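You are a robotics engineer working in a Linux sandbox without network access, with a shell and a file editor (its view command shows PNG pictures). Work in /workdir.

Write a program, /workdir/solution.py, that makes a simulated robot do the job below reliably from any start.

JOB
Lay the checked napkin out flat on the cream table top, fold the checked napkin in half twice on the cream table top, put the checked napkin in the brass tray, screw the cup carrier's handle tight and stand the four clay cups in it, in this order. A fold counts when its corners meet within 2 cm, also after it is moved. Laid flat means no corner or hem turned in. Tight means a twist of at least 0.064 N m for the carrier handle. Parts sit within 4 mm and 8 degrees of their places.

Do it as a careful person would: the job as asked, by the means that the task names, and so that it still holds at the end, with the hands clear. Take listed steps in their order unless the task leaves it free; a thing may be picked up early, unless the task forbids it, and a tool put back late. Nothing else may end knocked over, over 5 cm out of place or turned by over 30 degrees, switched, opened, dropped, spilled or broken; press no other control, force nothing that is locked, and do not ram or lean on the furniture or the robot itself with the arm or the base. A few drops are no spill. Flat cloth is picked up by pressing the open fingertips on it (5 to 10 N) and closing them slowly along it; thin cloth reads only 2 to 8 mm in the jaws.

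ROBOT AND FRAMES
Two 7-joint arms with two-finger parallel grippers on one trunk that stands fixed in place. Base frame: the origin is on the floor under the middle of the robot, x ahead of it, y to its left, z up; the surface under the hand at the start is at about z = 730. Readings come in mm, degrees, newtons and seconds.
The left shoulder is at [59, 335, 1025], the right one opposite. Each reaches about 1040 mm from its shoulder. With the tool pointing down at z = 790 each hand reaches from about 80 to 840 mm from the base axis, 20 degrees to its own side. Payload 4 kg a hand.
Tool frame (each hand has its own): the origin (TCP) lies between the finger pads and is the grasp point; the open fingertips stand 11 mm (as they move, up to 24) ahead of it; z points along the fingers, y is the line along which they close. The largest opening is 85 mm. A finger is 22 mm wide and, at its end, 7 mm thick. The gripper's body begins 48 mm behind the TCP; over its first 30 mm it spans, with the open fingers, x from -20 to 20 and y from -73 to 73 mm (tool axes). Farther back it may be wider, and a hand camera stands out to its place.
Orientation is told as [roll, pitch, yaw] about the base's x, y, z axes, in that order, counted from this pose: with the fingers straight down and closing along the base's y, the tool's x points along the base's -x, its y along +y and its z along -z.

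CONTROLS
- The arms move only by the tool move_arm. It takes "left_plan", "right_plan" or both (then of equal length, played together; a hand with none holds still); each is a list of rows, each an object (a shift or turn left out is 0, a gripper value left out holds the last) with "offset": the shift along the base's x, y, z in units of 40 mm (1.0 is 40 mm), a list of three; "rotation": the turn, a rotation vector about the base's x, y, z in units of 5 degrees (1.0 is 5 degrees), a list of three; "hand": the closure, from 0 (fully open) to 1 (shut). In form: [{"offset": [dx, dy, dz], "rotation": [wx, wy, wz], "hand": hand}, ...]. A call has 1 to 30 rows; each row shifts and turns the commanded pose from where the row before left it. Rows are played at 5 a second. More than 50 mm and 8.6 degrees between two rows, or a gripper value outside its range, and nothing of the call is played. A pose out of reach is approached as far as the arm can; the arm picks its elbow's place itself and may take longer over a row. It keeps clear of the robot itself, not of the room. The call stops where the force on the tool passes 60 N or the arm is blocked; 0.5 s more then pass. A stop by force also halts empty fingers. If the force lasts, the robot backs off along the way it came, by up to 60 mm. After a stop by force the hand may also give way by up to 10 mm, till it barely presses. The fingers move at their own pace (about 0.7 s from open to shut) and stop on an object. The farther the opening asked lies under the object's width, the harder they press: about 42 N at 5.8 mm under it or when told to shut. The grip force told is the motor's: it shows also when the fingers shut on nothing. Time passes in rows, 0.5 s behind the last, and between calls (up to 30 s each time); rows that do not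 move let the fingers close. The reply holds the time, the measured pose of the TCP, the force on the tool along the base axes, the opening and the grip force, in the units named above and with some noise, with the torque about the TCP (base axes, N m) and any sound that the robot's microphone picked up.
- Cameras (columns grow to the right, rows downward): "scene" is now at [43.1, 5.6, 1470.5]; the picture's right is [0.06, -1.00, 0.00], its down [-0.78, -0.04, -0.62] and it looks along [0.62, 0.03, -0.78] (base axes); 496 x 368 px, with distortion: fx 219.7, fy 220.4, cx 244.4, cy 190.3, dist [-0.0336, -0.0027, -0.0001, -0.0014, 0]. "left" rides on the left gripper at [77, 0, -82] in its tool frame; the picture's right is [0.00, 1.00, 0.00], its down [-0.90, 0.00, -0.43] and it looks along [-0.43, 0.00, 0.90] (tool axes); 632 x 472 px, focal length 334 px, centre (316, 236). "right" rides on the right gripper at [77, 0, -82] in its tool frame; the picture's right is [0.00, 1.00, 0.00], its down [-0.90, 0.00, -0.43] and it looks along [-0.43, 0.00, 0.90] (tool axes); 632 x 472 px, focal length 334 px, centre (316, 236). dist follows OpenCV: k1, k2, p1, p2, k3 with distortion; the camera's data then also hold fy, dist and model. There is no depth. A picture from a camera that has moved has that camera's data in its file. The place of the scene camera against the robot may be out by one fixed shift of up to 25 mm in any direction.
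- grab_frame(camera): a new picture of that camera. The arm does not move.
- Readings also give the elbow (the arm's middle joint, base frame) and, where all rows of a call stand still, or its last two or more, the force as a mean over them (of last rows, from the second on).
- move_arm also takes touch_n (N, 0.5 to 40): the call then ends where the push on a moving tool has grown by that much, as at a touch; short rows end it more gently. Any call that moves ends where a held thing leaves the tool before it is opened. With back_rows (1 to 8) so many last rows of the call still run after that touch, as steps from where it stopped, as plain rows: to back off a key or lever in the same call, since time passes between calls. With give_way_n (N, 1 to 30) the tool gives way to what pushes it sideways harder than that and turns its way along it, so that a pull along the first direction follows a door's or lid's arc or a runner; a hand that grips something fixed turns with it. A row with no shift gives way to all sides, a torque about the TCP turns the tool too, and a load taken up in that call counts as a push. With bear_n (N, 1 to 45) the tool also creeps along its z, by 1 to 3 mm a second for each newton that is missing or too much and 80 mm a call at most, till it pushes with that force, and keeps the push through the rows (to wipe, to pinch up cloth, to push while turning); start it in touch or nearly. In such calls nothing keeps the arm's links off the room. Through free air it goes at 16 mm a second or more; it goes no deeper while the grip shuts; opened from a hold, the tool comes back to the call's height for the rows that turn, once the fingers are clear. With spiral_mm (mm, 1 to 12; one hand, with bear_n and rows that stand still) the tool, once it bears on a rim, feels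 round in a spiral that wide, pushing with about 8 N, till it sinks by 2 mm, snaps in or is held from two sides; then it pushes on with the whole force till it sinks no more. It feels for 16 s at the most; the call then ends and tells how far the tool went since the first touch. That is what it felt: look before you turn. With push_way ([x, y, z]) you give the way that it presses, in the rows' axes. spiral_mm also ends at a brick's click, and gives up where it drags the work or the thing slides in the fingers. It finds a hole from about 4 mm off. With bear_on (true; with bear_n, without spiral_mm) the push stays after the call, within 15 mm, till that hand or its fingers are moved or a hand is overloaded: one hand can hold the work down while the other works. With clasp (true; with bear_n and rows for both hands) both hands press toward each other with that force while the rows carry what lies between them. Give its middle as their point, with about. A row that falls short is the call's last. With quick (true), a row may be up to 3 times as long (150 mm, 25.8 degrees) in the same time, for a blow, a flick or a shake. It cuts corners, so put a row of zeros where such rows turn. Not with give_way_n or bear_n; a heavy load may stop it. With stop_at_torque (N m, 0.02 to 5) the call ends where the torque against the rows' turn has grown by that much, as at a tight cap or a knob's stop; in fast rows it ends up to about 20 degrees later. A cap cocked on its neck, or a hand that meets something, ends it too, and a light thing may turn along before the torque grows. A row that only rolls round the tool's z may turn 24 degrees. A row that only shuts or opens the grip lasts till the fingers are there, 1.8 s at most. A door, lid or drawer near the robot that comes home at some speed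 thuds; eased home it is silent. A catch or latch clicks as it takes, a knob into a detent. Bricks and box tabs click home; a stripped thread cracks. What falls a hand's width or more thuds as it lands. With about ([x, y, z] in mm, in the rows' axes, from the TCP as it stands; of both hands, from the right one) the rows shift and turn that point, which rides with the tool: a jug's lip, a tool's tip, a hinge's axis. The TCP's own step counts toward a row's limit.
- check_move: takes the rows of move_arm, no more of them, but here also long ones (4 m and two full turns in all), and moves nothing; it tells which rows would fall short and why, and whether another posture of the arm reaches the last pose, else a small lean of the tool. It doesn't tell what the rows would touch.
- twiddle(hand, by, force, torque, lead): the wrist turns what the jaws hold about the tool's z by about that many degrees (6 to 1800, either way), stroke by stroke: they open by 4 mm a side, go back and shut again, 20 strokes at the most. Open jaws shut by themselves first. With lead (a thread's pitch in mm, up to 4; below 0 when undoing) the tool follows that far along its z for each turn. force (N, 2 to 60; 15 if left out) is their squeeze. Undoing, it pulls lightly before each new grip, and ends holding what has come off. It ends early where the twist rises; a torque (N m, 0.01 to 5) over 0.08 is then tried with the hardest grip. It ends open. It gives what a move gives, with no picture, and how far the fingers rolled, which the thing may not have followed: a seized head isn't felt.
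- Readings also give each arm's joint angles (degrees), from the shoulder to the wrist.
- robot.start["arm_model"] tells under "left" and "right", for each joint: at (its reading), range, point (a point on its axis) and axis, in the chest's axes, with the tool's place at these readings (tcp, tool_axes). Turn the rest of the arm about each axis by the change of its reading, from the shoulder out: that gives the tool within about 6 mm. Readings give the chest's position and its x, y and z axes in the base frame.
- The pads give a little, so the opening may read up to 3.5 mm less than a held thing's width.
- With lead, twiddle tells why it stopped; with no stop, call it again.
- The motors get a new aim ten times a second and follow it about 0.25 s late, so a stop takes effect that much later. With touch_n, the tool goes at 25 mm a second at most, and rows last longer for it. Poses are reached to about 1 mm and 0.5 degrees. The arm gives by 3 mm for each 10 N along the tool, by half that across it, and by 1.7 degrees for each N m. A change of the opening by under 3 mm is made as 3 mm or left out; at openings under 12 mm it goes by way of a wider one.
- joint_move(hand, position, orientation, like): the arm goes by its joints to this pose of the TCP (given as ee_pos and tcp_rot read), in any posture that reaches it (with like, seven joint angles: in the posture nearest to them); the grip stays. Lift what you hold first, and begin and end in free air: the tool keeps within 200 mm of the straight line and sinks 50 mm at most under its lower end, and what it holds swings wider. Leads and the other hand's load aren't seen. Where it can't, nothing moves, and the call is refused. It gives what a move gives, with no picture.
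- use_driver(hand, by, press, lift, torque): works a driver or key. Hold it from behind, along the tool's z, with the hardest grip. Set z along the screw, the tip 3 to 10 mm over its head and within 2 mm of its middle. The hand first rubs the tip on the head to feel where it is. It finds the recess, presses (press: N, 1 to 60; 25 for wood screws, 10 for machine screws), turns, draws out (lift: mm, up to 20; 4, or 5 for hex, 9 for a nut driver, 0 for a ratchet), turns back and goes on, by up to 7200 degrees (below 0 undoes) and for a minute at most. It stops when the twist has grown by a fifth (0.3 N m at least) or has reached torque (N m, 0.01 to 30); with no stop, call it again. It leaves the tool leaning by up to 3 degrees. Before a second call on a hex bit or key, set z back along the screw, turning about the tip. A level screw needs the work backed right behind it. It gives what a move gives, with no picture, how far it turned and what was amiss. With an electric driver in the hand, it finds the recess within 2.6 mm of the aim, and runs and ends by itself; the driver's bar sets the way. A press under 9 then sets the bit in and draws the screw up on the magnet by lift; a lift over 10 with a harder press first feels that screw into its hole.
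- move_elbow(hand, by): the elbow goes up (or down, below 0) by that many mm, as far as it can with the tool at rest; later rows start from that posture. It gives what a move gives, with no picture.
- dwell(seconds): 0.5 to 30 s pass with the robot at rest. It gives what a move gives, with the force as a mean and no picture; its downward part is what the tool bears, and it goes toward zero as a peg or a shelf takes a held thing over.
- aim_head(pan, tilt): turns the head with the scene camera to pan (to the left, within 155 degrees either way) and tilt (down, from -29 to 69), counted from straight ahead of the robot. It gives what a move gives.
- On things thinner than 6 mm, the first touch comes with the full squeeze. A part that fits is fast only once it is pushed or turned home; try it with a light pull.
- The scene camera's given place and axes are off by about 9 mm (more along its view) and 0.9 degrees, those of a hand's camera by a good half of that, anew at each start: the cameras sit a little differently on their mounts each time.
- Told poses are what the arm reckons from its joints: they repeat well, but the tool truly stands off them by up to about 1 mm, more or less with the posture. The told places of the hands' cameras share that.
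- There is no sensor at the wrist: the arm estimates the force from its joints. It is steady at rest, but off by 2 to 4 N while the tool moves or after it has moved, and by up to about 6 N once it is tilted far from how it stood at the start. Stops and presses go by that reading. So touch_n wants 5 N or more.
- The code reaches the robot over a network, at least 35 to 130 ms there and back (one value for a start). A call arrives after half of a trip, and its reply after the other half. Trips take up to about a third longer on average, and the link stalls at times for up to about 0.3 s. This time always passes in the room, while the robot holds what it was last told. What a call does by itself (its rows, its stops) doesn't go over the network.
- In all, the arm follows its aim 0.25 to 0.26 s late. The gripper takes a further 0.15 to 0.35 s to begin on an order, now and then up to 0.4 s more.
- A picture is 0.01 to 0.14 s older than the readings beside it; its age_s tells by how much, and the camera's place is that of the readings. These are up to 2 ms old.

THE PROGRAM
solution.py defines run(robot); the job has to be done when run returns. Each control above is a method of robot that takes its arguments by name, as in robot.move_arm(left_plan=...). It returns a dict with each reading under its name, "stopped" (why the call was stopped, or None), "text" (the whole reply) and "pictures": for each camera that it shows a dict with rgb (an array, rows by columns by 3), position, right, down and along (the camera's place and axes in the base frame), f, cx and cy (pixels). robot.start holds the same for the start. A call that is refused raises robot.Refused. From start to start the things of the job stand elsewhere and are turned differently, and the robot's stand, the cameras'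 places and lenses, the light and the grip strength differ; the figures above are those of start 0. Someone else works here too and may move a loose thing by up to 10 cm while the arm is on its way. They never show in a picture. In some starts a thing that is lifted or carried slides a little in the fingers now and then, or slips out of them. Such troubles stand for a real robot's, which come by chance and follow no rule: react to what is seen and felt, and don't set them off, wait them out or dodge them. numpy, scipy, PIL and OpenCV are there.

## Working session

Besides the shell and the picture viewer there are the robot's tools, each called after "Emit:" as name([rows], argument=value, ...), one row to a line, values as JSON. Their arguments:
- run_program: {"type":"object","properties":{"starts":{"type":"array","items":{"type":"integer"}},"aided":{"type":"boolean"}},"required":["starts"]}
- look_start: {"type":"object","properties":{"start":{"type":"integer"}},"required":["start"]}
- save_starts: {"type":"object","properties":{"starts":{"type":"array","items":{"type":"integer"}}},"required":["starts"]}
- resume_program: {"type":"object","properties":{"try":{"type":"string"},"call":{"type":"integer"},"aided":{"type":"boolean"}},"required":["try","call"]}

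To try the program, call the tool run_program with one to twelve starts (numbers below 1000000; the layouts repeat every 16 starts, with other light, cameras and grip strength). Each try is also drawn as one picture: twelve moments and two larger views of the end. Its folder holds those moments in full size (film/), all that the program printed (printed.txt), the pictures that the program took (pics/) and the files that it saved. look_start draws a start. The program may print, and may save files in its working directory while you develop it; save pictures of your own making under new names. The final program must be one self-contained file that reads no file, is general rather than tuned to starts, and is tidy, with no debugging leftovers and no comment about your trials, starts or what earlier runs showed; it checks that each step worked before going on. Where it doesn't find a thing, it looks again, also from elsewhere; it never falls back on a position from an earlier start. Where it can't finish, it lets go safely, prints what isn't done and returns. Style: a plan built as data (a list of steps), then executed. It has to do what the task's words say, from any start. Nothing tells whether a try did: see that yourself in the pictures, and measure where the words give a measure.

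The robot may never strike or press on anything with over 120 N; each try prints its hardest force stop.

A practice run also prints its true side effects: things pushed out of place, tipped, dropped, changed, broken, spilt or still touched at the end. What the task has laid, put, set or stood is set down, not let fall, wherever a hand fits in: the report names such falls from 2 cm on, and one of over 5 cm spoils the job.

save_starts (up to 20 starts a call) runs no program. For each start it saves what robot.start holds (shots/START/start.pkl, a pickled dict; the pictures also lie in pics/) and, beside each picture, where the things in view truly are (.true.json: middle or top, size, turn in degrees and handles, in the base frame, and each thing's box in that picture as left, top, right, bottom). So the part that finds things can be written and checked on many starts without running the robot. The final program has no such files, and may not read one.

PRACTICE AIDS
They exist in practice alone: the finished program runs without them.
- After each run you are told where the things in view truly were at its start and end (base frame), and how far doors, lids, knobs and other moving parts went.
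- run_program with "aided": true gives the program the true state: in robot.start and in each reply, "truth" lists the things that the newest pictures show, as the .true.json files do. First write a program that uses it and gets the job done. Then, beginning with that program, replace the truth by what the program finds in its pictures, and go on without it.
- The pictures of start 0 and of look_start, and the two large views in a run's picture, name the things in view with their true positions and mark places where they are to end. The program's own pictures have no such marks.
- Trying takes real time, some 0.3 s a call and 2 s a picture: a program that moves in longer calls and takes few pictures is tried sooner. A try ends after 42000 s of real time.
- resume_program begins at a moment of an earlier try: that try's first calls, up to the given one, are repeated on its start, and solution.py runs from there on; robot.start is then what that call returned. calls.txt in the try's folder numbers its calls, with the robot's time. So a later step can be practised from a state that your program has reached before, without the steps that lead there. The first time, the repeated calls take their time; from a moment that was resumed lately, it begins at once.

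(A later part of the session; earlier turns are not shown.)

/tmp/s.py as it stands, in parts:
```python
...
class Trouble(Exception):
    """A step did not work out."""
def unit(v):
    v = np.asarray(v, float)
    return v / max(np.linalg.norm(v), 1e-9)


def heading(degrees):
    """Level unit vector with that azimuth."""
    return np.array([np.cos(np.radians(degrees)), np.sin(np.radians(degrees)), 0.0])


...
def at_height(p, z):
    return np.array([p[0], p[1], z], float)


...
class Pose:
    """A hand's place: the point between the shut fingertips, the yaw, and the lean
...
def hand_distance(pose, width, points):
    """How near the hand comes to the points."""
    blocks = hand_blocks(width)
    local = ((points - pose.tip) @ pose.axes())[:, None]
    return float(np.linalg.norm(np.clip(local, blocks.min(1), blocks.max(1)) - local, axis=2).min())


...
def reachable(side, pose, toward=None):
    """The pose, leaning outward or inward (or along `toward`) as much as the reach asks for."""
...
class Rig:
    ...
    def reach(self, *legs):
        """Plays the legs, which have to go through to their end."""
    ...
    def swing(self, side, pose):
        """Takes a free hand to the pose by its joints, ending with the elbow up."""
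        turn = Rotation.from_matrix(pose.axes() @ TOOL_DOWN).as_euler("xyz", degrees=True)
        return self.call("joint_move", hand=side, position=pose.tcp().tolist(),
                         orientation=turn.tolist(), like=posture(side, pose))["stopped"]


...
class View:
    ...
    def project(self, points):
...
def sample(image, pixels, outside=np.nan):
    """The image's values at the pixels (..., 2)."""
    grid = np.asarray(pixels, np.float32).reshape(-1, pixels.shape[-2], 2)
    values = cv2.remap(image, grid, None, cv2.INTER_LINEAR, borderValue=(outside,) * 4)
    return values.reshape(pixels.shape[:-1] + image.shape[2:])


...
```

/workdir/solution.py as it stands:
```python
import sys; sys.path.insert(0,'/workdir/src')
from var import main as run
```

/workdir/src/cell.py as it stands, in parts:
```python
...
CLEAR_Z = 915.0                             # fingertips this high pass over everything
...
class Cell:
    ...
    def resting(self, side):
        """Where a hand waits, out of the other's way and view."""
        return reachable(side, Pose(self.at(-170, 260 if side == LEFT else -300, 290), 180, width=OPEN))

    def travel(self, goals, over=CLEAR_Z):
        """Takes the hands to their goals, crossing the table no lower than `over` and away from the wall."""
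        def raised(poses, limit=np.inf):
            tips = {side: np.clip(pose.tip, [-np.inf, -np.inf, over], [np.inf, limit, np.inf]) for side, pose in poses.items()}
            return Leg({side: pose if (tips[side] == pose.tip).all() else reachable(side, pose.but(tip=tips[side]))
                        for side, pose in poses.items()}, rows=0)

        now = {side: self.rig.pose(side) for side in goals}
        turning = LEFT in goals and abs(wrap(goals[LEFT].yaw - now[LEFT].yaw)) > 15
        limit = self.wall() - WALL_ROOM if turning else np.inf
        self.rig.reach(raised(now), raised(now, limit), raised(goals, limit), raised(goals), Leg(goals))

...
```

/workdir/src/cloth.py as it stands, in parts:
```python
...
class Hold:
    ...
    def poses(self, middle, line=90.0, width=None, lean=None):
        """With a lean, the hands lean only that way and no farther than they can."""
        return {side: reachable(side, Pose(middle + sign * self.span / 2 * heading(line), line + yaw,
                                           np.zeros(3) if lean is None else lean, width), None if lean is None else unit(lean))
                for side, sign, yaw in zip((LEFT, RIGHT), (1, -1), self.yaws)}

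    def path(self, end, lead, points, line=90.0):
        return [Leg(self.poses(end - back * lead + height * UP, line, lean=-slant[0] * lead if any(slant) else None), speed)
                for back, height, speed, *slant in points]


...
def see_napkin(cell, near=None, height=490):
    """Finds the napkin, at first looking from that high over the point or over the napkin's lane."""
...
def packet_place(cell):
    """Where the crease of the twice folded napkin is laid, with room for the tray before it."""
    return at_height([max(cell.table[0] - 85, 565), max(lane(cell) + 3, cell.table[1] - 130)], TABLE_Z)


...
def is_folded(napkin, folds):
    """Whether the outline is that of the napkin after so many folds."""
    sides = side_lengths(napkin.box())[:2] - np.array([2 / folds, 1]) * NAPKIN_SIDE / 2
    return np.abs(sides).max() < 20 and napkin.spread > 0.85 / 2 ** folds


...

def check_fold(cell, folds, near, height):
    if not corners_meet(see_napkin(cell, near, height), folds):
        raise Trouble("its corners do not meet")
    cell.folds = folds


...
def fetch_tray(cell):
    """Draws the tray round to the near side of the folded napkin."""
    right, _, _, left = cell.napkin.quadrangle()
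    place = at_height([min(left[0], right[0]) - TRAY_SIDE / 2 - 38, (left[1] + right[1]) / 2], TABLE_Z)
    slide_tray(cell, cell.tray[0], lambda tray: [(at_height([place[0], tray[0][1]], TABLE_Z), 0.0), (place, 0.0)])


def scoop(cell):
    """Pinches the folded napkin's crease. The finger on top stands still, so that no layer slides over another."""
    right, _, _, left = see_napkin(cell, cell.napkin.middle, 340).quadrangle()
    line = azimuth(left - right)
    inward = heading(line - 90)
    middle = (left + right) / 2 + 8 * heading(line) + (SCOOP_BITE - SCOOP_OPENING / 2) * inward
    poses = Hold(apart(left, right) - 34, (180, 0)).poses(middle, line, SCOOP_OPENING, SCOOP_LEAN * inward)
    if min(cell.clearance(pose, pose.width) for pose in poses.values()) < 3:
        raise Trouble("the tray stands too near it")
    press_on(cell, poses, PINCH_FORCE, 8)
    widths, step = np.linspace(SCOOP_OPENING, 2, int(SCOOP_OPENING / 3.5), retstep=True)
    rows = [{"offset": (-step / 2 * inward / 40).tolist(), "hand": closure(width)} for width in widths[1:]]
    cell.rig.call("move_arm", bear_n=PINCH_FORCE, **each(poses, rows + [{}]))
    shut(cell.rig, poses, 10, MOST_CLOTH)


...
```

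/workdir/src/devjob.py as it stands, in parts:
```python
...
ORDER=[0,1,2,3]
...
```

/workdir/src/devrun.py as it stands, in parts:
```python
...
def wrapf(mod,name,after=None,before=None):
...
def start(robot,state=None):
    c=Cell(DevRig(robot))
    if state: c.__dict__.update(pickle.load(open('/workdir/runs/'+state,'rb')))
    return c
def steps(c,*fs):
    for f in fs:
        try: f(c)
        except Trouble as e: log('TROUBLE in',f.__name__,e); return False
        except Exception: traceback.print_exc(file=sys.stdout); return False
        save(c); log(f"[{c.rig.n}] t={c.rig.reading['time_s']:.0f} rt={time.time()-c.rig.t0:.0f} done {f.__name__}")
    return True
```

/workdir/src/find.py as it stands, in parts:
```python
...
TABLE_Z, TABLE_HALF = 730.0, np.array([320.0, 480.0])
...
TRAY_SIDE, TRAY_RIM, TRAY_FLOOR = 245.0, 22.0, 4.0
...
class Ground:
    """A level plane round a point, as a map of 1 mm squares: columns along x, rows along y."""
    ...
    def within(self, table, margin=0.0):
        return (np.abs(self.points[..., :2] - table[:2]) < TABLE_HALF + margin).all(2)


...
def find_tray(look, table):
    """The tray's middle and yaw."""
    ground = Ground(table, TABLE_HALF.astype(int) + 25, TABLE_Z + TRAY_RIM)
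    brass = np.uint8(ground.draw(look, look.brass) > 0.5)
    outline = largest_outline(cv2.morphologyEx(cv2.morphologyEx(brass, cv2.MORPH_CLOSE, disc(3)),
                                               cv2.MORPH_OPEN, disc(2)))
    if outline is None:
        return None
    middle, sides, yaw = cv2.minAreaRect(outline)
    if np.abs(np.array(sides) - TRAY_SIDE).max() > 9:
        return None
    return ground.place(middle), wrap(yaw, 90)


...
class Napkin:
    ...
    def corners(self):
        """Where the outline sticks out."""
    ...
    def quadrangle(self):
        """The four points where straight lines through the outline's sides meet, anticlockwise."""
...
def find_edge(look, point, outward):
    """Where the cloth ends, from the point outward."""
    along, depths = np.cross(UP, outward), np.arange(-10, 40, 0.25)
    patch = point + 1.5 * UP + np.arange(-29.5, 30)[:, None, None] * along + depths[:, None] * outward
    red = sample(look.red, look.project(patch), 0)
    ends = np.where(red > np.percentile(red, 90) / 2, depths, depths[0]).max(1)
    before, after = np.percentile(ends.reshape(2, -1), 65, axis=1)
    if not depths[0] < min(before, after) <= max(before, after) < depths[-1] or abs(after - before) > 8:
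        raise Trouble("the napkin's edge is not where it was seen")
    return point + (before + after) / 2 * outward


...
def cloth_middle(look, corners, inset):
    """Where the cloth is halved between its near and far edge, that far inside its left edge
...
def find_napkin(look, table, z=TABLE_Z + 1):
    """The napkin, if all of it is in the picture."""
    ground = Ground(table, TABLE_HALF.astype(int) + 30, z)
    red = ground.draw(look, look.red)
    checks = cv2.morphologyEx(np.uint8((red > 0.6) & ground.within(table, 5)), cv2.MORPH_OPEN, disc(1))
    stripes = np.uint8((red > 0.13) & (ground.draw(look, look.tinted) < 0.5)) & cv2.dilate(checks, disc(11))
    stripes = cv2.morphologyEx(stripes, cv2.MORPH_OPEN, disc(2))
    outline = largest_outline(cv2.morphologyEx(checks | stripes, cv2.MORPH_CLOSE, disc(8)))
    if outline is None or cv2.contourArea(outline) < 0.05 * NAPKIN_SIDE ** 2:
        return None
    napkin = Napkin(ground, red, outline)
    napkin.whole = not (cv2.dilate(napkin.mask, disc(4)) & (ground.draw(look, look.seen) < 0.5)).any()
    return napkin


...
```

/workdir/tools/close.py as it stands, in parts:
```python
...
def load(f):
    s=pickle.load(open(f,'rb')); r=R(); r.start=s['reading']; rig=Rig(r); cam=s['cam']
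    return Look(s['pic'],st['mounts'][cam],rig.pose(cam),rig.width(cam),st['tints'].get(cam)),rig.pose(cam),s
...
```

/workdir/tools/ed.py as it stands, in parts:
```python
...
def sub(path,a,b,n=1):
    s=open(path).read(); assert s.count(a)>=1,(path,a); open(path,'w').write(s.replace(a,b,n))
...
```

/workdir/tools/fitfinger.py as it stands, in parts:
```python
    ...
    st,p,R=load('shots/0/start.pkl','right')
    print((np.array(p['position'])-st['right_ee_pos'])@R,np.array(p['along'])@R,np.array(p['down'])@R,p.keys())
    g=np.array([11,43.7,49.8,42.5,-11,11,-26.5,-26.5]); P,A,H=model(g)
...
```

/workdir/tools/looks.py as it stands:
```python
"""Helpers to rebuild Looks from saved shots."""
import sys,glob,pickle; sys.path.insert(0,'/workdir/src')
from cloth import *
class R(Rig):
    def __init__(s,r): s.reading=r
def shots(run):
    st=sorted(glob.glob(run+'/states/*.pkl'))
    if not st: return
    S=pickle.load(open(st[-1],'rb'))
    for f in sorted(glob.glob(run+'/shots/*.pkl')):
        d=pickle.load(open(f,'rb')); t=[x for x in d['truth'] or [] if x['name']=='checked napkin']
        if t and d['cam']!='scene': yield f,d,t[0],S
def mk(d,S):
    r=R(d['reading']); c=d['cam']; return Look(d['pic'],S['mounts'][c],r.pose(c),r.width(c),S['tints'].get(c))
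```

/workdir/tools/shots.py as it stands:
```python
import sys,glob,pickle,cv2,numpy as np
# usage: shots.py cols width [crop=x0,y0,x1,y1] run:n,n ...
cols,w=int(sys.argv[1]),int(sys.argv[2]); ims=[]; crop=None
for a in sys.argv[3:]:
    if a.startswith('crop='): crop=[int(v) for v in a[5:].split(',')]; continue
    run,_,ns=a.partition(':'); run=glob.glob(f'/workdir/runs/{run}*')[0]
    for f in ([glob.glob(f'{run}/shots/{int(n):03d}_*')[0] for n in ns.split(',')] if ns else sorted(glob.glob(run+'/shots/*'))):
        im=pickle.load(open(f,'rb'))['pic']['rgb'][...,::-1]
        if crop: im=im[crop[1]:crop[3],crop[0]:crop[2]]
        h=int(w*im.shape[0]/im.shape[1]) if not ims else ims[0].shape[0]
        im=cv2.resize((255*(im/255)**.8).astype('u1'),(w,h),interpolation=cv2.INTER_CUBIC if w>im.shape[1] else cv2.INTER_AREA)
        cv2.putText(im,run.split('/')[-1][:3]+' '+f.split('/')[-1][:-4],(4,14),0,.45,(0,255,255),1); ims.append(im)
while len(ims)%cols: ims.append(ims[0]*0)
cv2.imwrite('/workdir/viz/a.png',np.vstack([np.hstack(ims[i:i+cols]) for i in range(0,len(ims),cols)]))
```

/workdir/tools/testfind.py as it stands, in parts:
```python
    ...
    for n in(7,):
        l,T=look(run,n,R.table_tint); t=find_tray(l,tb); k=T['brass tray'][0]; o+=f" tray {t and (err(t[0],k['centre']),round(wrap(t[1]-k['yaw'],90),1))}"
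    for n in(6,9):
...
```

```bash
cd /workdir; cat src/dev2.py; cat > /tmp/j.py <<'E'
import sys,glob,pickle,numpy as np
for s in sys.argv[1:]:
    print(s)
    for f in sorted(glob.glob(f'/workdir/runs/088_start{s}/shots/*.pkl')):
        d=pickle.load(open(f,'rb')); r=d['reading']; n=int(f.split('/')[-1][:3])
        if 55<n<100: print(' ',n,d['cam'][0],np.round(r['left_joint angles']).astype(int).tolist(),np.round(r['left_elbow']).astype(int).tolist(),np.round(r['left_ee_pos']).astype(int).tolist(),'| R',np.round(r['right_joint angles']).astype(int).tolist())
E
python3 /tmp/j.py 603 604 609; sed -n 86,92p runs/088_start603/calls.txt | cut -c1-300
```

```text
"""Development rig: logs calls, saves pictures with truth."""
import json, os, time, pickle
import numpy as np
from motion import *
def startno(): return int(os.getcwd().split('start')[-1].split('_')[0])
class DevRig(Rig):
    def __init__(s,robot):
        super().__init__(robot); s.n=0; s.maxelbow=0; s.tw=[]; s.grips=[]; s.truth={}; s.t0=time.time(); s.take(robot.start)
        if 'left_ee_pos' not in s.reading: s.call('dwell',seconds=0.5)
    def take(s,r):
        by={}
        for t in r.get('truth') or []: by.setdefault(t['name'],[]).append(t)
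        s.truth.update(by)
    def call(s,control,**k):
        r=super().call(control,**k); s.n+=1; s.take(r)
        if s.n>4: s.maxelbow=max(s.maxelbow,s.reading['left_elbow'][1])
        if control=='move_arm' and any(p[-1].get('hand')==1.0 and len(p)<3 for q,p in k.items() if q.endswith('_plan')): s.grips.append(f"{r['time_s']%100:.1f}:"+'/'.join(f"{r[a+'_width']},{r[a+'_grasp_force']:.0f},{r[a+'_wrist_force'][2]:.0f}" for a in(LEFT,RIGHT)))
        if control=='twiddle': s.tw.append(round(r['fingers rolled']))
        if r.get('stopped') and 'as was asked' not in r['stopped'] and 'torque asked' not in r['stopped']: print('  stopped:',r['stopped'][:150])
        for cam,p in r.get('pictures',{}).items():
            os.makedirs('shots',exist_ok=True)
            pickle.dump({'pic':p,'cam':cam,'truth':r.get('truth'),'reading':{k:v for k,v in s.reading.items() if k not in('pictures','text','truth','arm_model')}},open(f'shots/{s.n:03d}_{cam}.pkl','wb'))
        return r
    def move(s,*legs,**k):
        st=super().move(*legs,**k)
        off=max(np.linalg.norm(s.pose(a).tip-g.tip) for a,g in legs[-1].goals.items())
        if st and 'left the tool' in st: print('  SLIP at',[np.round(s.pose(a).tip).tolist() for a in legs[-1].goals],s.n)
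        elif off>10 and not k: print('  SHORT by',round(off),[l[:300] for l in s.reading['text'].split('\n') if not l.startswith(('left_','right_','chest','head','time_s','truth'))][:3],[np.round(s.pose(a).tip).tolist() for a in(LEFT,RIGHT)],s.reading['left_joint angles'])
        return st
    def pic(s,cam): return s.call('grab_frame',camera=cam)['pictures'][cam]
    def thing(s,name): return s.truth[name][0]
    def corners(s): return np.array(s.thing('checked napkin')['own_corners'])
    def show(s,tag,arms=(LEFT,RIGHT),nap=True):
        o=f"[{s.n}] t={s.reading['time_s']} rt={time.time()-s.t0:.0f} {tag}:"
        for a in arms:
            p=s.pose(a); r=s.reading
            o+=f" {a[0].upper()}{np.round(p.tip).astype(int).tolist()} y{p.yaw:.0f} l{np.linalg.norm(p.lean):.0f} w{r[a+'_width']} F{np.round(r[a+'_wrist_force']).astype(int).tolist()} j3={r[a+'_joint angles'][2]:.0f} ey={r[a+'_elbow'][1]:.0f}"
        if nap: o+=f" nap{s.corners().astype(int).tolist()} {s.thing('checked napkin')['lies_open']}"
        print(o.replace(', ',','))
603
  57 r [8, 19, 0, 84, 0, 77, -8] [194, 316, 1423] [497, 268, 1043] | R [24, 18, -8, 72, 10, 79, -33]
  59 r [33, 37, -12, 105, 11, 40, -7] [273, 197, 1363] [393, 37, 812] | R [9, 55, 1, 62, -1, 64, -52]
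  65 r [8, 19, 0, 84, 0, 77, -8] [194, 317, 1423] [499, 268, 1044] | R [24, 18, -8, 72, 10, 79, -33]
  67 r [39, 46, 15, 82, -14, 53, -111] [302, 142, 1314] [534, 49, 814] | R [-5, 42, -20, 96, 18, 46, 68]
  68 l [39, 46, 15, 82, -14, 53, -111] [302, 142, 1314] [534, 49, 814] | R [-5, 42, -20, 96, 18, 46, 68]
  75 r [27, 72, -2, 35, 1, 70, -28] [419, 155, 1157] [700, -1, 760] | R [41, 44, -5, 102, 6, 34, -50]
  78 r [6, 19, -2, 84, 0, 77, -8] [195, 320, 1423] [498, 267, 1045] | R [33, 16, -2, 74, 8, 79, -36]
  80 r [41, 51, 12, 71, -11, 59, -117] [312, 117, 1286] [544, -16, 813] | R [31, 44, 14, 89, -12, 49, -103]
  81 l [41, 51, 12, 71, -11, 59, -117] [312, 117, 1286] [544, -16, 813] | R [31, 44, 14, 89, -12, 49, -103]
  85 r [42, 56, 12, 72, -12, 52, -117] [326, 101, 1256] [544, -21, 755] | R [30, 49, 12, 90, -14, 42, -101]
  88 r [35, 56, -10, 73, 23, 44, -146] [350, 134, 1258] [578, -51, 761] | R [28, 46, 12, 98, -11, 26, -101]
  94 r [8, 19, 0, 84, 0, 77, -8] [196, 317, 1423] [498, 268, 1043] | R [32, 18, -5, 72, 9, 80, -37]
  96 r [8, 19, 0, 84, 0, 77, -8] [194, 318, 1423] [499, 268, 1043] | R [24, 30, -3, 54, 8, 84, -27]
  99 r [8, 19, 0, 84, 0, 77, -8] [196, 317, 1423] [498, 268, 1043] | R [16, 63, 6, 43, -6, 73, -66]
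604
  58 r [8, 19, 1, 84, 0, 77, -7] [196, 315, 1423] [499, 271, 1043] | R [25, 18, -8, 72, 10, 79, -33]
  60 r [39, 46, 16, 83, -14, 53, -110] [301, 143, 1315] [533, 54, 813] | R [-5, 42, -21, 96, 20, 46, 66]
  61 l [39, 46, 16, 83, -14, 53, -110] [301, 143, 1315] [533, 54, 813] | R [-5, 42, -21, 96, 20, 46, 66]
  68 r [27, 73, -1, 32, 1, 72, -27] [421, 153, 1150] [703, 1, 761] | R [41, 44, -6, 102, 7, 35, -51]
  71 r [7, 19, -1, 84, 0, 78, -8] [196, 319, 1423] [500, 270, 1045] | R [32, 17, -4, 74, 8, 79, -36]
  73 r [42, 51, 12, 71, -11, 59, -118] [310, 115, 1287] [545, -16, 814] | R [29, 44, 12, 88, -11, 50, -104]
  74 l [42, 51, 12, 71, -11, 59, -118] [310, 115, 1287] [545, -16, 814] | R [29, 44, 12, 88, -11, 50, -104]
  79 r [42, 57, 12, 72, -13, 53, -117] [328, 101, 1255] [548, -22, 755] | R [29, 49, 11, 90, -12, 41, -103]
  82 r [34, 56, -12, 74, 26, 44, -147] [355, 142, 1259] [578, -50, 760] | R [27, 46, 10, 98, -8, 25, -105]
  88 r [7, 19, 0, 84, 0, 77, -7] [196, 318, 1423] [499, 271, 1043] | R [30, 18, -8, 73, 11, 79, -39]
  90 r [7, 19, 0, 84, 0, 77, -8] [196, 318, 1423] [499, 269, 1043] | R [23, 31, -6, 52, 9, 86, -28]
  93 r [8, 19, 0, 84, 0, 78, -8] [197, 317, 1422] [499, 270, 1044] | R [16, 64, 4, 42, -4, 74, -73]
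609
  56 r [7, 19, -1, 84, 0, 77, -8] [196, 319, 1423] [498, 268, 1043] | R [24, 18, -10, 72, 10, 79, -33]
  58 r [32, 37, -13, 105, 12, 40, -8] [275, 200, 1363] [396, 36, 813] | R [9, 55, 2, 62, -2, 64, -52]
  64 r [7, 19, -1, 84, 0, 77, -8] [197, 319, 1423] [498, 269, 1044] | R [25, 18, -7, 72, 9, 79, -33]
  66 r [38, 46, 14, 82, -13, 53, -111] [305, 147, 1314] [536, 54, 813] | R [-4, 41, -19, 97, 18, 45, 67]
  67 l [38, 46, 14, 82, -13, 53, -111] [305, 147, 1314] [536, 54, 813] | R [-4, 41, -19, 97, 18, 45, 67]
  74 r [27, 73, -2, 31, 2, 73, -28] [422, 152, 1145] [703, -1, 760] | R [41, 44, -5, 102, 6, 34, -50]
  77 r [5, 19, -5, 84, 2, 77, -10] [195, 325, 1423] [499, 268, 1046] | R [33, 17, -2, 74, 8, 79, -36]
  79 r [40, 51, 11, 72, -11, 58, -117] [313, 122, 1289] [545, -11, 813] | R [31, 44, 14, 88, -13, 50, -102]
  80 l [40, 51, 11, 72, -11, 58, -117] [313, 122, 1289] [545, -11, 813] | R [31, 44, 14, 88, -13, 50, -102]
  85 r [41, 56, 11, 73, -12, 52, -117] [328, 106, 1260] [546, -12, 756] | R [30, 49, 13, 90, -15, 42, -101]
  88 r [46, 56, 13, 74, -5, 41, -126] [305, 82, 1261] [579, -46, 761] | R [29, 46, 13, 99, -12, 25, -100]
  91 r [3, 19, -7, 84, 3, 77, -10] [198, 329, 1422] [499, 269, 1043] | R [23, 34, -4, 75, 9, 60, -30]
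  93 r [3, 19, -7, 84, 3, 77, -10] [198, 329, 1422] [499, 269, 1043] | R [-2, 45, -4, 33, 4, 83, -1]
  95 r [3, 19, -7, 84, 3, 77, -10] [198, 329, 1422] [499, 269, 1043] | R [2, 63, 10, 41, -9, 76, -86]
  99 r [2, 19, -7, 83, 2, 78, -10] [199, 330, 1422] [499, 269, 1043] | R [31, 32, 9, 78, 0, 58, -24]
86 185.5 s move_arm
87 190.5 s move_arm
88 190.5 s grab_frame
89 192.7 s move_arm
90 196.1 s move_arm
91 197.7 s move_arm
92 201.5 s joint_move
```

```bash
cd /workdir; ls runs/088_start600/shots | tail -14; tail -12 runs/088_start600/log.txt | cut -c1-250; python3 tools/shots.py 2 632 088_start600:111,118 088_start607:83,87
```

```text
103_left.pkl
110_right.pkl
113_right.pkl
115_right.pkl
116_left.pkl
119_right.pkl
121_right.pkl
122_left.pkl
125_right.pkl
127_right.pkl
128_left.pkl
131_right.pkl
133_right.pkl
134_left.pkl
Could not fold the napkin in half again: the napkin's edge is not where it was seen.
[119] nap 0.48 s[336,160,329,162] b[2,4,2,2] | top-bot far[0,1][-7,-1,7] near[3,2][0,-6,4] len 337/330
   pinch l[-124,-10] y269 l0  r[-126,-137] y89 l0 
Could not fold the napkin in half again: the napkin's edge is not where it was seen.
[125] nap 0.48 s[336,159,329,162] b[2,4,1,1] | top-bot far[0,1][-7,-1,7] near[3,2][0,-6,4] len 337/330
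   pinch l[-124,-9] y269 l0  r[-125,-137] y89 l0 
Could not fold the napkin in half again: the napkin's edge is not where it was seen.
[131] nap 0.48 s[336,160,329,161] b[2,4,1,2] | top-bot far[0,1][-7,-1,7] near[3,2][0,-6,4] len 337/330
   pinch l[-124,-10] y269 l0  r[-126,-137] y89 l0 
Could not fold the napkin in half again: the napkin's edge is not where it was seen.
Not done: fold the napkin in half again; draw the tray up.
elbow room 238Traceback (most recent call last):
  File "/workdir/tools/shots.py", line 7, in <module>
    for f in ([glob.glob(f'{run}/shots/{int(n):03d}_*')[0] for n in ns.split(',')] if ns else sorted(glob.glob(run+'/shots/*'))):
               ~~~~~~~~~~~~~~~~~~~~~~~~~~~~~~~~~~~~~~~~^^^
IndexError: list index out of range
```

```bash
cd /workdir; ls runs/088_start607/shots | tail -8 | tr '\n' ' '; python3 tools/shots.py 2 632 088_start600:115,116 088_start607:83,87
```

```text
115_right.pkl 117_right.pkl 119_right.pkl 122_right.pkl 124_right.pkl 126_right.pkl 128_right.pkl 130_right.pkl 
```

View /workdir/viz/a.png

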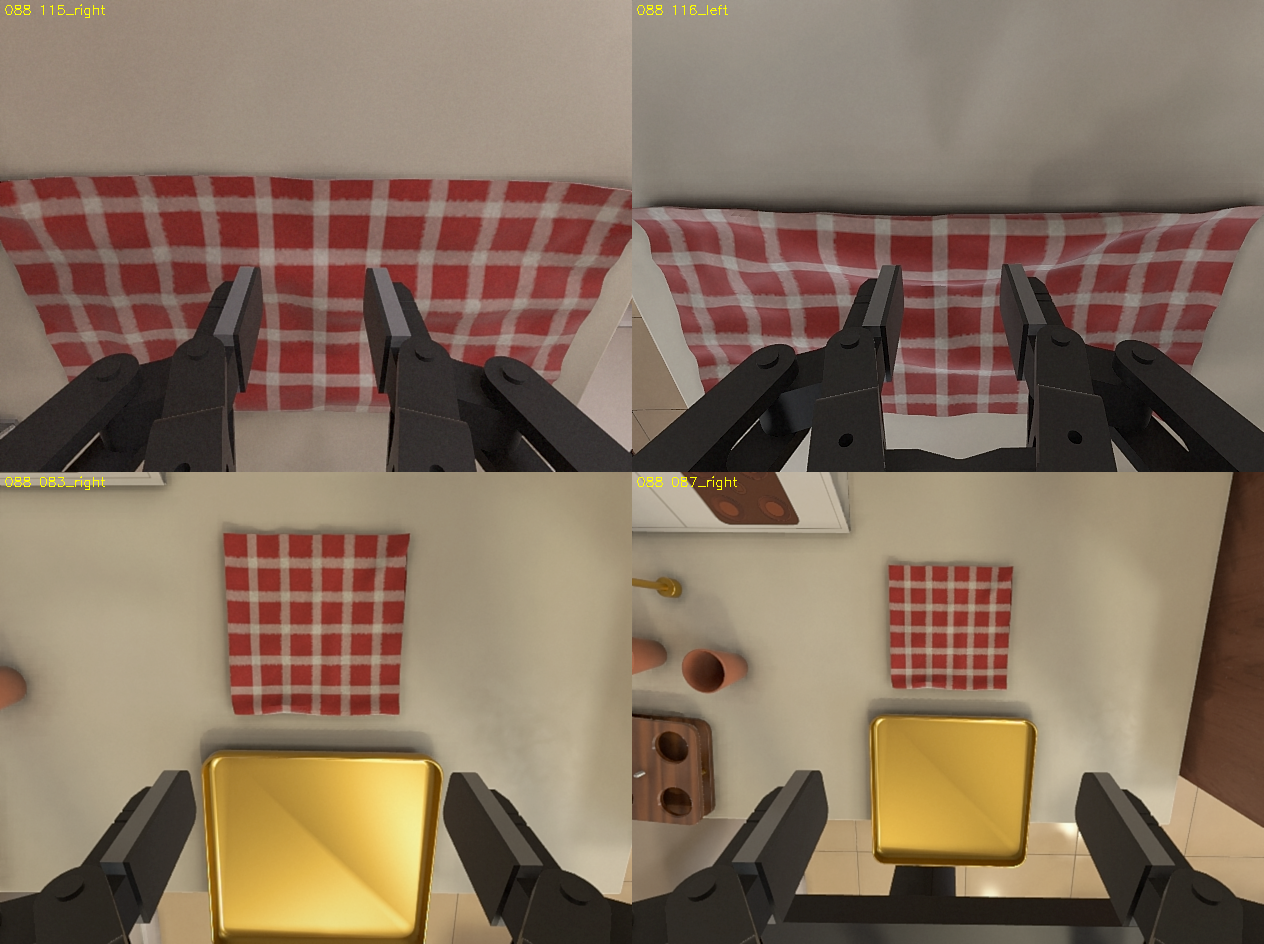

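```bash
cd /workdir; cat > /tmp/e.py <<'E'
import sys; sys.path.insert(0,'/workdir/tools')
from looks import *
run='/workdir/runs/088_start600'
S=pickle.load(open(sorted(glob.glob(run+'/states/*.pkl'))[-1],'rb'))
def L(n):
    d=pickle.load(open(glob.glob(f'{run}/shots/{n:03d}_*')[0],'rb')); return mk(d,S),d
ov,d=L(113); nap=find_napkin(ov,S['table'],TABLE_Z+2); corners=nap.quadrangle()
ends=[cloth_middle(ov,corners,i) for i in (17,-17)]; across=unit(ends[0]-ends[1])
for n,e,o in((115,ends[1],-across),(116,ends[0],across)):
    look,d=L(n)
    along, depths = np.cross(UP, o), np.arange(-10, 40, 0.25)
    patch = e + 1.5 * UP + np.arange(-29.5, 30)[:, None, None] * along + depths[:, None] * o
    red = sample(look.red, look.project(patch), 0)
    en = np.where(red > np.percentile(red, 90) / 2, depths, depths[0]).max(1)
    print(n,e,np.percentile(red,90),en[::3]); print(np.round(red[10,::8],2)); print(np.round(red[40,::8],2))
E
python3 /tmp/e.py
cat > /tmp/c.py <<'E'
import sys; sys.path.insert(0,'/workdir/tools')
from looks import *
for op,bite,lean in((36,26,12),(26,17,15),(36,26,6),(36,26,0),(30,20,10)):
  o=[]
  for gap in (30,34,38,42,46,50,54):
    cx=570; tray=rim(np.array([cx-gap-122.5,0,730.]),0,TRAY_SIDE,TRAY_RIM)
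    p=Pose(np.array([cx+bite-op/2,60,731.]),270,lean*heading(0),op)
    o.append(round(hand_distance(p,op,tray),1))
  print(op,bite,lean,o)
E
python3 /tmp/c.py; grep -h "scooped\|   scoop" runs/087_start50*/printed.txt runs/084*/printed.txt runs/085*/printed.txt runs/086*/printed.txt | cut -c1-200
```

```text
115 [495.43616942 -34.89260776 730.        ] 1.1310489 [ 17.    17.25  17.25  17.25  17.25  17.    17.    16.   -10.   -10.
  16.75  17.25  17.25  17.5   17.75  18.    18.25 -10.   -10.   -10.  ]
[ 1.08  1.12  1.11  1.08  0.81  0.24  0.24  0.23  0.31  0.94  1.13  1.13
  1.16  1.17  0.2   0.01 -0.01  0.01 -0.   -0.    0.    0.01 -0.01 -0.01
 -0.  ]
[ 1.1   1.17  1.18  1.15  1.    0.31  0.24  0.22  0.28  0.88  1.18  1.13
  1.08  1.09  0.38  0.02  0.03  0.02  0.01  0.01 -0.01 -0.    0.02 -0.01
  0.  ]
116 [496.65093432  91.73112989 730.        ] 1.0501192 [-10.   -10.   -10.     1.5    1.5    1.5    1.5    1.5    1.75   1.75
   1.   -10.   -10.    -0.5   12.25  12.5   12.5   12.5   12.    11.75]
[ 1.06  1.04  1.02  1.02  1.11  1.07  0.35  0.16  0.17  0.16  0.18  0.44
  0.2   0.   -0.04 -0.04 -0.06 -0.05 -0.04 -0.03 -0.05 -0.05 -0.06 -0.06
 -0.04]
[ 0.9   0.92  0.96  1.01  1.02  0.91  0.21  0.14  0.15  0.14  0.34  0.58
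  0.    0.   -0.06 -0.04 -0.05 -0.03 -0.03 -0.04 -0.05 -0.05 -0.04 -0.04
 -0.04]
36 26 12 [1.7, 0.9, 0.1, 2.5, 6.5, 10.4, 14.3]
26 17 15 [0.9, 0.0, 0.0, 2.0, 5.9, 9.7, 13.6]
36 26 6 [5.3, 4.9, 4.7, 6.9, 10.2, 13.9, 17.7]
36 26 0 [9.0, 9.2, 10.0, 12.2, 15.1, 18.4, 22.0]
30 20 10 [3.2, 2.5, 1.9, 3.8, 7.6, 11.5, 15.5]
   scoop 8.8:2.2,40,4/7.0,12,5 10.8:2.2,40,4/5.9,24,2 12.1:2.2,40,4/2.2,40,7
   scoop 40.8:1.9,40,5/1.5,40,5
   scoop 80.0:4.4,5,4/4.8,12,5 82.2:2.3,40,1/2.7,40,2
   scoop 57.4:5.5,6,5/7.7,18,4 59.2:2.4,29,8/7.3,20,2 61.1:2.4,29,8/7.3,21,3 63.1:2.4,28,8/7.7,19,4 65.4:2.4,29,8/7.3,23,3
   scoop 94.0:4.0,8,4/7.9,12,5 96.3:2.4,29,6/7.7,17,1 97.9:2.4,29,6/7.3,19,0 99.5:2.4,29,6/6.8,29,0 1.4:2.4,29,6/6.8,28,1
   scoop 30.0:6.8,10,3/6.8,28,4 32.2:2.9,12,3/6.8,29,1 33.6:2.4,29,2/7.3,22,1 39.6:2.4,29,2/7.7,11,1 41.8:2.4,29,2/6.8,29,1
   scoop 49.0:4.3,8,4/6.4,16,3 52.2:2.4,36,6/2.4,36,6
   scoop 16.7:3.9,10,5/2.3,40,3 18.9:2.1,40,1/2.3,40,3
   scoop 50.3:2.1,40,3/1.6,40,6
   scoop 28.4:3.1,30,6/6.5,18,6 30.7:3.1,30,6/2.4,30,6
   scoop 61.0:1.7,30,4/1.7,30,6
   scoop 14.9:4.5,12,5/6.4,19,4 17.8:2.5,44,-0/2.0,41,8
   scoop 17.6:4.0,7,2/3.1,17,8 20.0:2.3,42,3/2.3,41,4
   scoop 50.0:2.1,42,4/2.3,42,4
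   scoop 67.2:5.3,6,4/4.5,8,5 69.6:2.5,33,0/2.8,32,2
   scoop 5.3:2.0,33,5/2.5,12,4 6.7:2.0,32,5/2.0,33,4
   scoop 60.6:2.5,42,5/6.7,9,3 63.0:2.5,43,5/2.5,43,2
   scoop 40.3:5.1,5,4/2.7,30,4 42.5:2.3,30,0/2.7,30,4
   scoop 42.8:6.5,8,5/2.9,32,4 44.5:2.5,32,3/2.9,32,4
   scoop 38.2:2.3,41,5/4.0,11,6 40.7:2.3,41,5/2.3,40,4
   scoop 33.4:2.4,34,4/6.7,19,6 36.1:2.4,34,4/6.1,25,1
```

```bash
cd /workdir; cat tools/ed.py; python3 - <<'E'
import sys; sys.path.insert(0,'tools')
from ed import *
sub('src/find.py','np.percentile(red, 90) / 2, depths','np.percentile(red, 90) / 3, depths')
sub('src/find.py','abs(after - before) > 8','abs(after - before) > 14')
sub('src/find.py','ground = Ground(table, TABLE_HALF.astype(int) + 25, TABLE_Z + TRAY_RIM)','ground = Ground(table, TABLE_HALF.astype(int) + [90, 25], TABLE_Z + TRAY_RIM)')
E
cat > /tmp/t.py <<'E'
import sys; sys.path.insert(0,'/workdir/tools')
from looks import *
from multiprocessing import Pool
def f(run):
    S=pickle.load(open(sorted(glob.glob(run+'/states/*.pkl'))[-1],'rb')); o=run[-3:]
    fs=sorted(glob.glob(run+'/shots/*right.pkl'))
    for fn in fs[:3]+fs[-6:]:
        d=pickle.load(open(fn,'rb')); t=[x for x in d['truth'] if x['name']=='brass tray']
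        if d['reading']['right_ee_pos'][2]<1000 or not t: continue
        r=find_tray(mk(d,S),S['table'])
        o+=f" {fn[-13:-10]}:"+('-' if r is None else str(np.round(r[0][:2]-t[0]['centre'][:2]).astype(int).tolist()).replace(' ',''))
    return o
with Pool(4) as p: print('\n'.join(p.map(f,sorted(glob.glob('/workdir/runs/088_start6*')))))
E
python3 /tmp/t.py; nproc; grep -n "def unfold" -A42 src/cloth_087.txt
```

```text
import re
def sub(path,a,b,n=1):
    s=open(path).read(); assert s.count(a)>=1,(path,a); open(path,'w').write(s.replace(a,b,n))
def subf(path,name,new):
    s=open(path).read(); r=re.compile(r'^def '+name+r'\(.*?(?=^def |^@|^class |\Z)',re.S|re.M); assert r.search(s),name
    last=r.search(s).end()==len(s)
    open(path,'w').write(r.sub(lambda m:(new.strip('\n')+('\n' if last else '\n\n\n')) if new else '',s,1))
600 004:- 010:[0,-1]
601 004:- 010:[1,0] 122:[0,1] 124:[0,0] 126:[-1,0] 128:[-2,0]
602 010:[3,0] 129:[1,2] 132:[1,-1] 134:[2,0] 136:[2,-1] 138:[1,-1] 140:[2,2]
603 004:- 008:[0,0]
604 004:[0,0] 010:[1,0]
605 004:[2,-1] 008:[3,1] 152:[0,1] 155:[0,0] 157:[0,0] 159:[0,0] 161:[-1,-1] 163:[2,1]
606 004:- 008:[1,1] 142:[0,2] 145:[0,1] 147:[0,1] 149:[0,1] 151:[-1,1] 153:[-1,3]
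607 004:- 008:[0,-1] 119:[-3,0] 122:[-2,-1] 124:[-2,-2] 126:[-4,-2] 128:[-4,-2] 130:[-3,0]
608 004:- 008:[1,0] 132:[0,3] 135:[0,2] 137:[0,2] 139:[0,1] 141:[0,1] 143:[0,3]
609 004:[-2,-2] 008:[1,-1] 135:[0,1] 138:[-1,0] 140:[-1,-1] 142:[-3,0] 144:[-2,-1] 146:[0,2]
610 004:- 008:[-2,0] 119:[-3,2] 122:[-3,0] 124:[-3,0] 126:[-5,-1] 128:[-5,-1] 130:[-4,1]
611 004:- 008:[2,-1] 135:[1,2] 138:[0,0] 140:[0,0] 142:[-1,-1] 144:[0,0] 146:[2,2]
2
244:def unfold(cell):
245-    """Opens the twice folded napkin like a book: the left hand turns the top corner over, the right hand
246-    takes the corner below it, and they lay out the hem between them."""
247-    rig, corner = cell.rig, cell.napkin.quadrangle()[1]
248-    spot = corner + [-20, 22, 0]
249-    top = pinch(cell, {LEFT: reachable(LEFT, Pose(spot, 270, width=TOP_LAYER_BITE.opening))}, SMOOTH_FORCE)[LEFT].but(width=None)
250-    rig.reach(Leg({LEFT: reachable(LEFT, top.shifted([0, 60, 110]))}, speed=150),
251-              Leg({LEFT: reachable(LEFT, top.shifted([0, 200, 130]))}, speed=150))
252-    cell.travel({RIGHT: reachable(RIGHT, Pose(spot + 60 * UP, 90, width=TOP_LAYER_BITE.opening))})
253-    cell.look(RIGHT)
254-    pinch(cell, {RIGHT: reachable(RIGHT, Pose(spot, 90, width=TOP_LAYER_BITE.opening))}, SMOOTH_FORCE)
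255-    lay_hem(cell, {side: rig.pose(side) for side in (LEFT, RIGHT)}, AWAY)
256-
257-
258-def put_down(cell, side, lead=AWAY):
259-    """Lets go with the other hand, and lays out what hangs from this one."""
260-    rig, other = cell.rig, RIGHT if side == LEFT else LEFT
261-    if rig.pose(side).tip[2] > TABLE_Z + 40:
262-        x = cell.table[0] if lead == AWAY else max(cell.table[0] - 290, 330)
263-        spot = at_height([x, lane(cell) + (100 if side == LEFT else -60)], TABLE_Z + 10)
264-        rig.move(Leg({other: rig.pose(other).but(width=30)}, rows=4))
265-        rig.move(Leg({other: cell.resting(other), side: reachable(side, Pose(spot + [-250 * lead, 0, 250], 180))}),
266-                 Leg({side: reachable(side, Pose(spot, 180))}, speed=180))
267-
268-
269-def drop_hold(cell):
270-    """Lets go of the napkin, low over the table."""
271-    for side in (LEFT, RIGHT):
272-        if has_cloth(cell.rig, side):
273-            put_down(cell, side)
274-    cell.rig.move(Leg({side: cell.rig.pose(side).but(width=32) for side in (LEFT, RIGHT)}, rows=4))
275-
276-
277-def lay_flat(cell, lays=8):
278-    """Lays one hem after the other and smooths the napkin till it is flat. Spots where laying did not help are
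279-    shunned. After a miss the jaws take in more cloth, and where layers stay together they take the top one alone."""
280-    lead, shunned, bite, in_vain = TOWARD, [], CORNER_BITE, 0
281-    cell.folds = 0
282-    if is_folded(see_napkin(cell), 2):
283-        unfold(cell)
284-        see_napkin(cell)
285-    smooth(cell)
286-    for _ in range(lays):
```

```bash
cd /workdir; python3 - <<'E'
import sys; sys.path.insert(0,'tools')
from ed import *
sub('src/cloth.py','TRAY_SIDE / 2 - 38,','TRAY_SIDE / 2 - 46,')
sub('src/cloth.py','for pose in poses.values()) < 3:','for pose in poses.values()) < 1:')
sub('src/cloth.py','max(cell.table[0] - 85, 565)','max(cell.table[0] - 77, 565)')
sub('src/cloth.py','''def check_fold(cell, folds, near, height):
''','''def check_fold(cell, folds, near, height):
    if folds == 2:
        cell.withdraw(LEFT)
''')
sub('src/cell.py','''    def travel(self''','''    def withdraw(self, side):
        """Takes a hand that has worked close to the other one to its rest, so that the elbow stays up."""
        pose = self.rig.pose(side)
        self.rig.reach(Leg({side: reachable(side, pose.but(tip=at_height(pose.tip, max(pose.tip[2], CLEAR_Z + 50))))}))
        if self.rig.swing(side, self.resting(side)):
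            raise Trouble(f"the {side} arm was stopped on its way to rest")

    def travel(self''')
E
ls runs/088_start607/states | tr '\n' ' '; sed -n 72,86p runs/088_start607/calls.txt | tr '\n' ';'
cat > src/exp9.py <<'E'
from devjob import *
def main(robot):
    c=start(robot,'088_start607/states/075.pkl'); c.folds=2; ORDER[:]=[0,1,2,3]
    see_napkin(c,at_height([655,-59],730),340)
    k=c.rig.corners(); ORDER[:]=np.argsort(k[:,2]).tolist()
    if not steps(c,fetch_tray): return
    wrapf(cloth,'scoop',lambda r,c:c.rig.pic('scene'))
    steps(c,put_in_tray)
E
printf "import sys; sys.path.insert(0,'/workdir/src')\nfrom exp9 import main as run\n" > solution.py; cd src; python3 -c "import exp9"
```

```text
000.pkl 006.pkl 012.pkl 014.pkl 027.pkl 039.pkl 047.pkl 060.pkl 075.pkl 081.pkl 083.pkl 087.pkl 72 171.2 s grab_frame;73 173.0 s move_arm;74 177.6 s move_arm;75 177.7 s grab_frame;76 180.4 s move_arm;77 180.5 s grab_frame;78 184.6 s move_arm;79 184.7 s grab_frame;80 186.8 s move_arm;81 193.4 s move_arm;82 197.4 s move_arm;83 197.5 s grab_frame;84 197.9 s grab_frame;85 199.6 s move_arm;86 201.2 s move_arm;
```

Emit:
resume_program(try="088_start607", call=75, aided=true)

```text
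start 607: the program ran to its end; ended at 238 s after 26 calls; force stops 0; side effects: none; picture: runs/089_start607/film.png
truly, at the start (base frame, mm): checked napkin middle [682.0, 38.0, 747.0], its own corners [[744.0, 132.0, 733.0], [653.0, 67.0, 730.0], [629.0, -72.0, 731.0], [755.0, 23.0, 730.0]], 18% lying open; cream table top top [670.0, 60.0, 730.0], turned -90.0 degrees; tea tray top [623.0, -257.0, 734.0], turned -98.0 degrees; cup carrier middle [445.0, 386.0, 753.0], turned -5.0 degrees; clay tea cup middle [617.0, 466.0, 762.0], turned 12.0 degrees; clay tea cup middle [615.0, 366.0, 762.0], turned -51.0 degrees; clay tea cup middle [715.0, 497.0, 762.0], turned -43.0 degrees; clay tea cup middle [598.0, 252.0, 762.0], turned 58.0 degrees; carrier handle middle [704.0, 325.0, 793.0], turned -96.0 degrees; brass tray middle [623.0, -257.0, 741.0], turned -98.0 degrees; carrier leaflet middle [871.0, 286.0, 863.0], turned -90.0 degrees
truly, at the end (base frame, mm): checked napkin middle [395.0, -61.0, 737.0], its own corners [[472.0, -148.0, 744.0], [473.0, -143.0, 738.0], [476.0, -141.0, 738.0], [474.0, -143.0, 735.0]], 25% lying open; cream table top top [670.0, 60.0, 730.0], turned -90.0 degrees; tea tray top [399.0, -61.0, 734.0], turned -90.0 degrees; cup carrier middle [445.0, 386.0, 753.0], turned -5.0 degrees; clay tea cup middle [617.0, 466.0, 762.0], turned 12.0 degrees; clay tea cup middle [615.0, 366.0, 762.0], turned -51.0 degrees; clay tea cup middle [715.0, 497.0, 762.0], turned -43.0 degrees; clay tea cup middle [598.0, 252.0, 762.0], turned 58.0 degrees; carrier handle middle [704.0, 325.0, 793.0], turned -96.0 degrees; brass tray middle [399.0, -61.0, 741.0], turned -90.0 degrees; carrier leaflet middle [871.0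, 286.0, 863.0], turned -90.0 degrees
truly, parts that move: microwave door turns from 0 (shut) to 100 (open) degrees: 0 at the start, 0 to 0 on the way, 0 at the end; microwave turntable turns from 0 (shut) to 90 (open) degrees: 0 at the start, 0 to 0 on the way, 0 at the end
```

```bash
cd /workdir; cat runs/089*/log.txt | cut -c1-260; ls runs/089*/shots
```

```text
[8] t=196 rt=76 done fetch_tray
[10] nap 0.25 s[168,167,166,167] b[2,1,1,3] notch 2.4 box[170,169] | GAP 15 [[-5,3,1],[-1,-1,4],[2,-3,5],[5,2,12]]
   scoop 15.9:3.6,5,7/2.9,27,6 18.0:2.4,27,0/2.9,27,6
   [18] scooped w2.4/2.9 gap 12 A[139,29,1] B[143,26,4] C[146,24,5] D[146,30,11]
   [21] laid w2.4/2.4 gap 10 A[148,25,5] B[149,23,8] C[147,25,8] D[145,31,13]
[26] nap 0.20 s[128,167,144,168] b[1,2,2,1] notch 4.1 box[145,170] | GAP 10 [[0,-1,5],[2,-3,8],[-1,-1,8],[-2,4,14]]
TROUBLE in put_in_tray its corners do not meet
002_right.pkl
004_right.pkl
006_right.pkl
010_right.pkl
012_right.pkl
018_right.pkl
019_scene.pkl
021_right.pkl
026_right.pkl
```

```bash
cd /workdir; ls -la --time-style=full-iso runs/089*/ | head -12; python3 tools/shots.py 2 632 089:12,18,21,26
```

```text
total 1256
drwxr-xr-x   6 agent agent    4096 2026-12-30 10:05:10.970025146 +0000 .
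drwxr-xr-x 138 agent agent    4096 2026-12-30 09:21:27.417914489 +0000 ..
-rw-r--r--   1 agent agent    2039 1970-01-01 00:00:00.000000000 +0000 calls.txt
drwxr-xr-x   2 agent agent    4096 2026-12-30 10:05:10.938025145 +0000 film
-rw-r--r--   1 agent agent 1238403 1970-01-01 00:00:00.000000000 +0000 film.png
-rw-r--r--   1 agent agent     523 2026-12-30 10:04:43.422023984 +0000 log.txt
-rw-r--r--   1 agent agent    2563 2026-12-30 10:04:43.414723188 +0000 mounts.pkl
drwxr-xr-x   2 agent agent    4096 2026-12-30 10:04:43.054057290 +0000 pics
-rw-r--r--   1 agent agent       0 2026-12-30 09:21:27.968277681 +0000 printed.txt
drwxr-xr-x   2 agent agent    4096 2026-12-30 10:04:43.074023970 +0000 shots
-rw-r--r--   1 agent agent      75 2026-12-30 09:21:27.422871201 +0000 solution.py
```

View /workdir/viz/a.png

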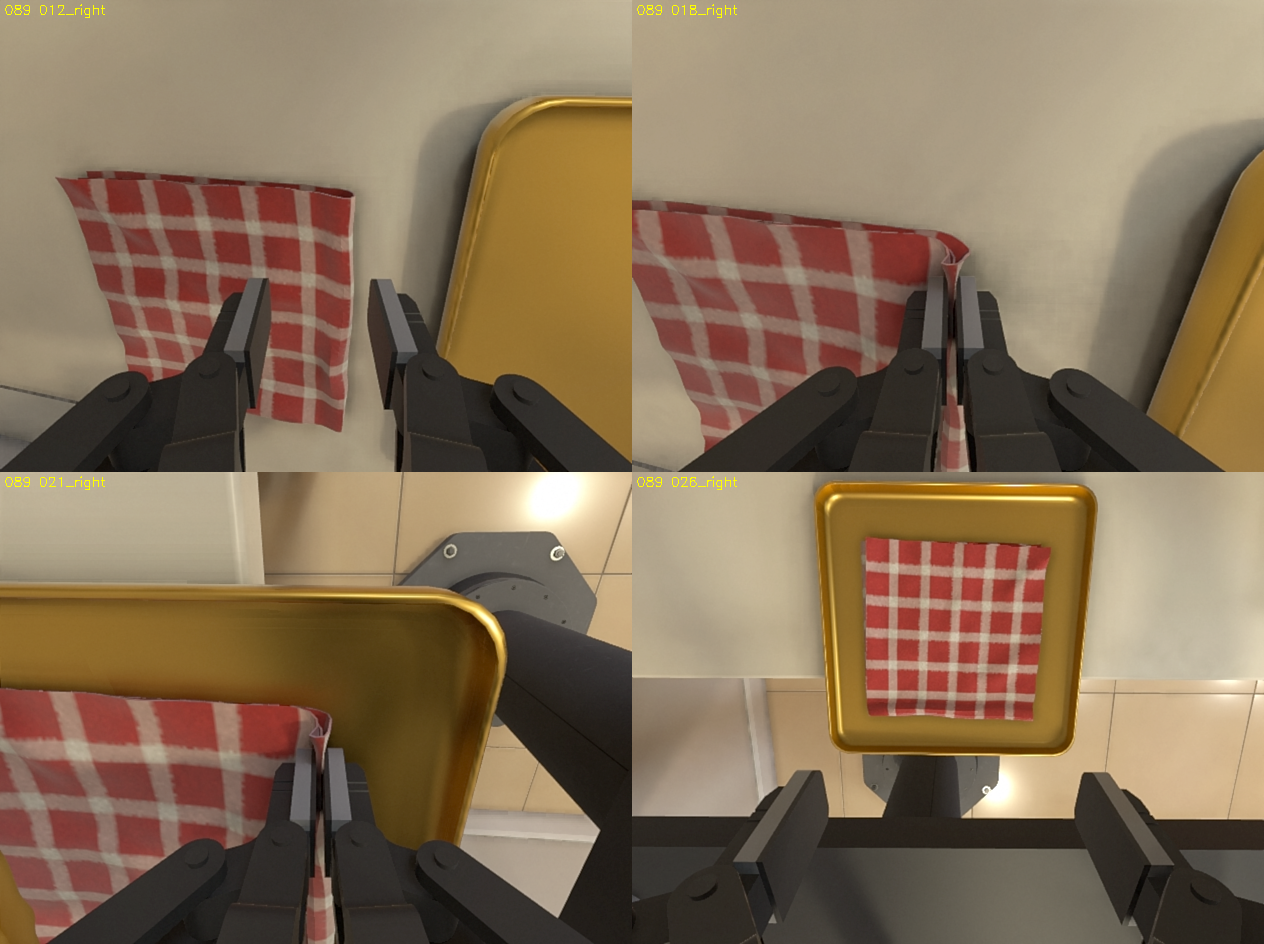

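```bash
cd /workdir; python3 - <<'E'
import sys; sys.path.insert(0,'tools')
from ed import *
sub('src/find.py','''    ground = Ground(table, TABLE_HALF.astype(int) + 30, z)
''','''    ground = Ground(table, TABLE_HALF.astype(int) + [70, 30], z)
''')
sub('src/find.py','ground.within(table, 5)','ground.within(table, [55, 5])')
E
cat > tools/feat.py <<'E'
import sys; sys.path.insert(0,'/workdir/tools')
from looks import *
from multiprocessing import Pool
def f(run):
    out=[]; seen=set()
    try: it=list(shots(run))
    except Exception as e: return out
    for fn,d,t,S in it:
        k=np.array(t['own_corners']); g=sorted(np.linalg.norm(a-b) for a,b in combinations(k,2))
        if d['cam']!='right' or d['reading']['right_ee_pos'][2]<930 or d['reading']['right_width']<80 or 'right' not in S.get('mounts',{}): continue
        kind=2 if g[-1]<45 else 1 if g[1]<35 and g[2]>290 else 0
        key=(kind,)+tuple(np.round(k.ravel()/4))
        if not kind or key in seen: continue
        try:
            look=mk(d,S); n=find_napkin(look,S['table'],k[:,2].min()+1)
        except Exception as e: continue
        if n is None or not n.whole or not is_folded(n,kind): continue
        seen.add(key); out.append((fn,kind,k,S['table'],S['mounts'],S['tints']))
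    return out
if __name__=='__main__':
    runs=[r for r in sorted(glob.glob('/workdir/runs/0*')) if int(r.split('/')[-1][:3])>=57]
    with Pool(2) as p: R=sum(p.map(f,runs),[])
    pickle.dump(R,open('/workdir/viz/feat.pkl','wb')); print(len(R),sum(r[1]==2 for r in R))
E
time python3 tools/feat.py
```

```text
112 68
real	0m15.293s
user	0m21.882s
sys	0m3.278s
```

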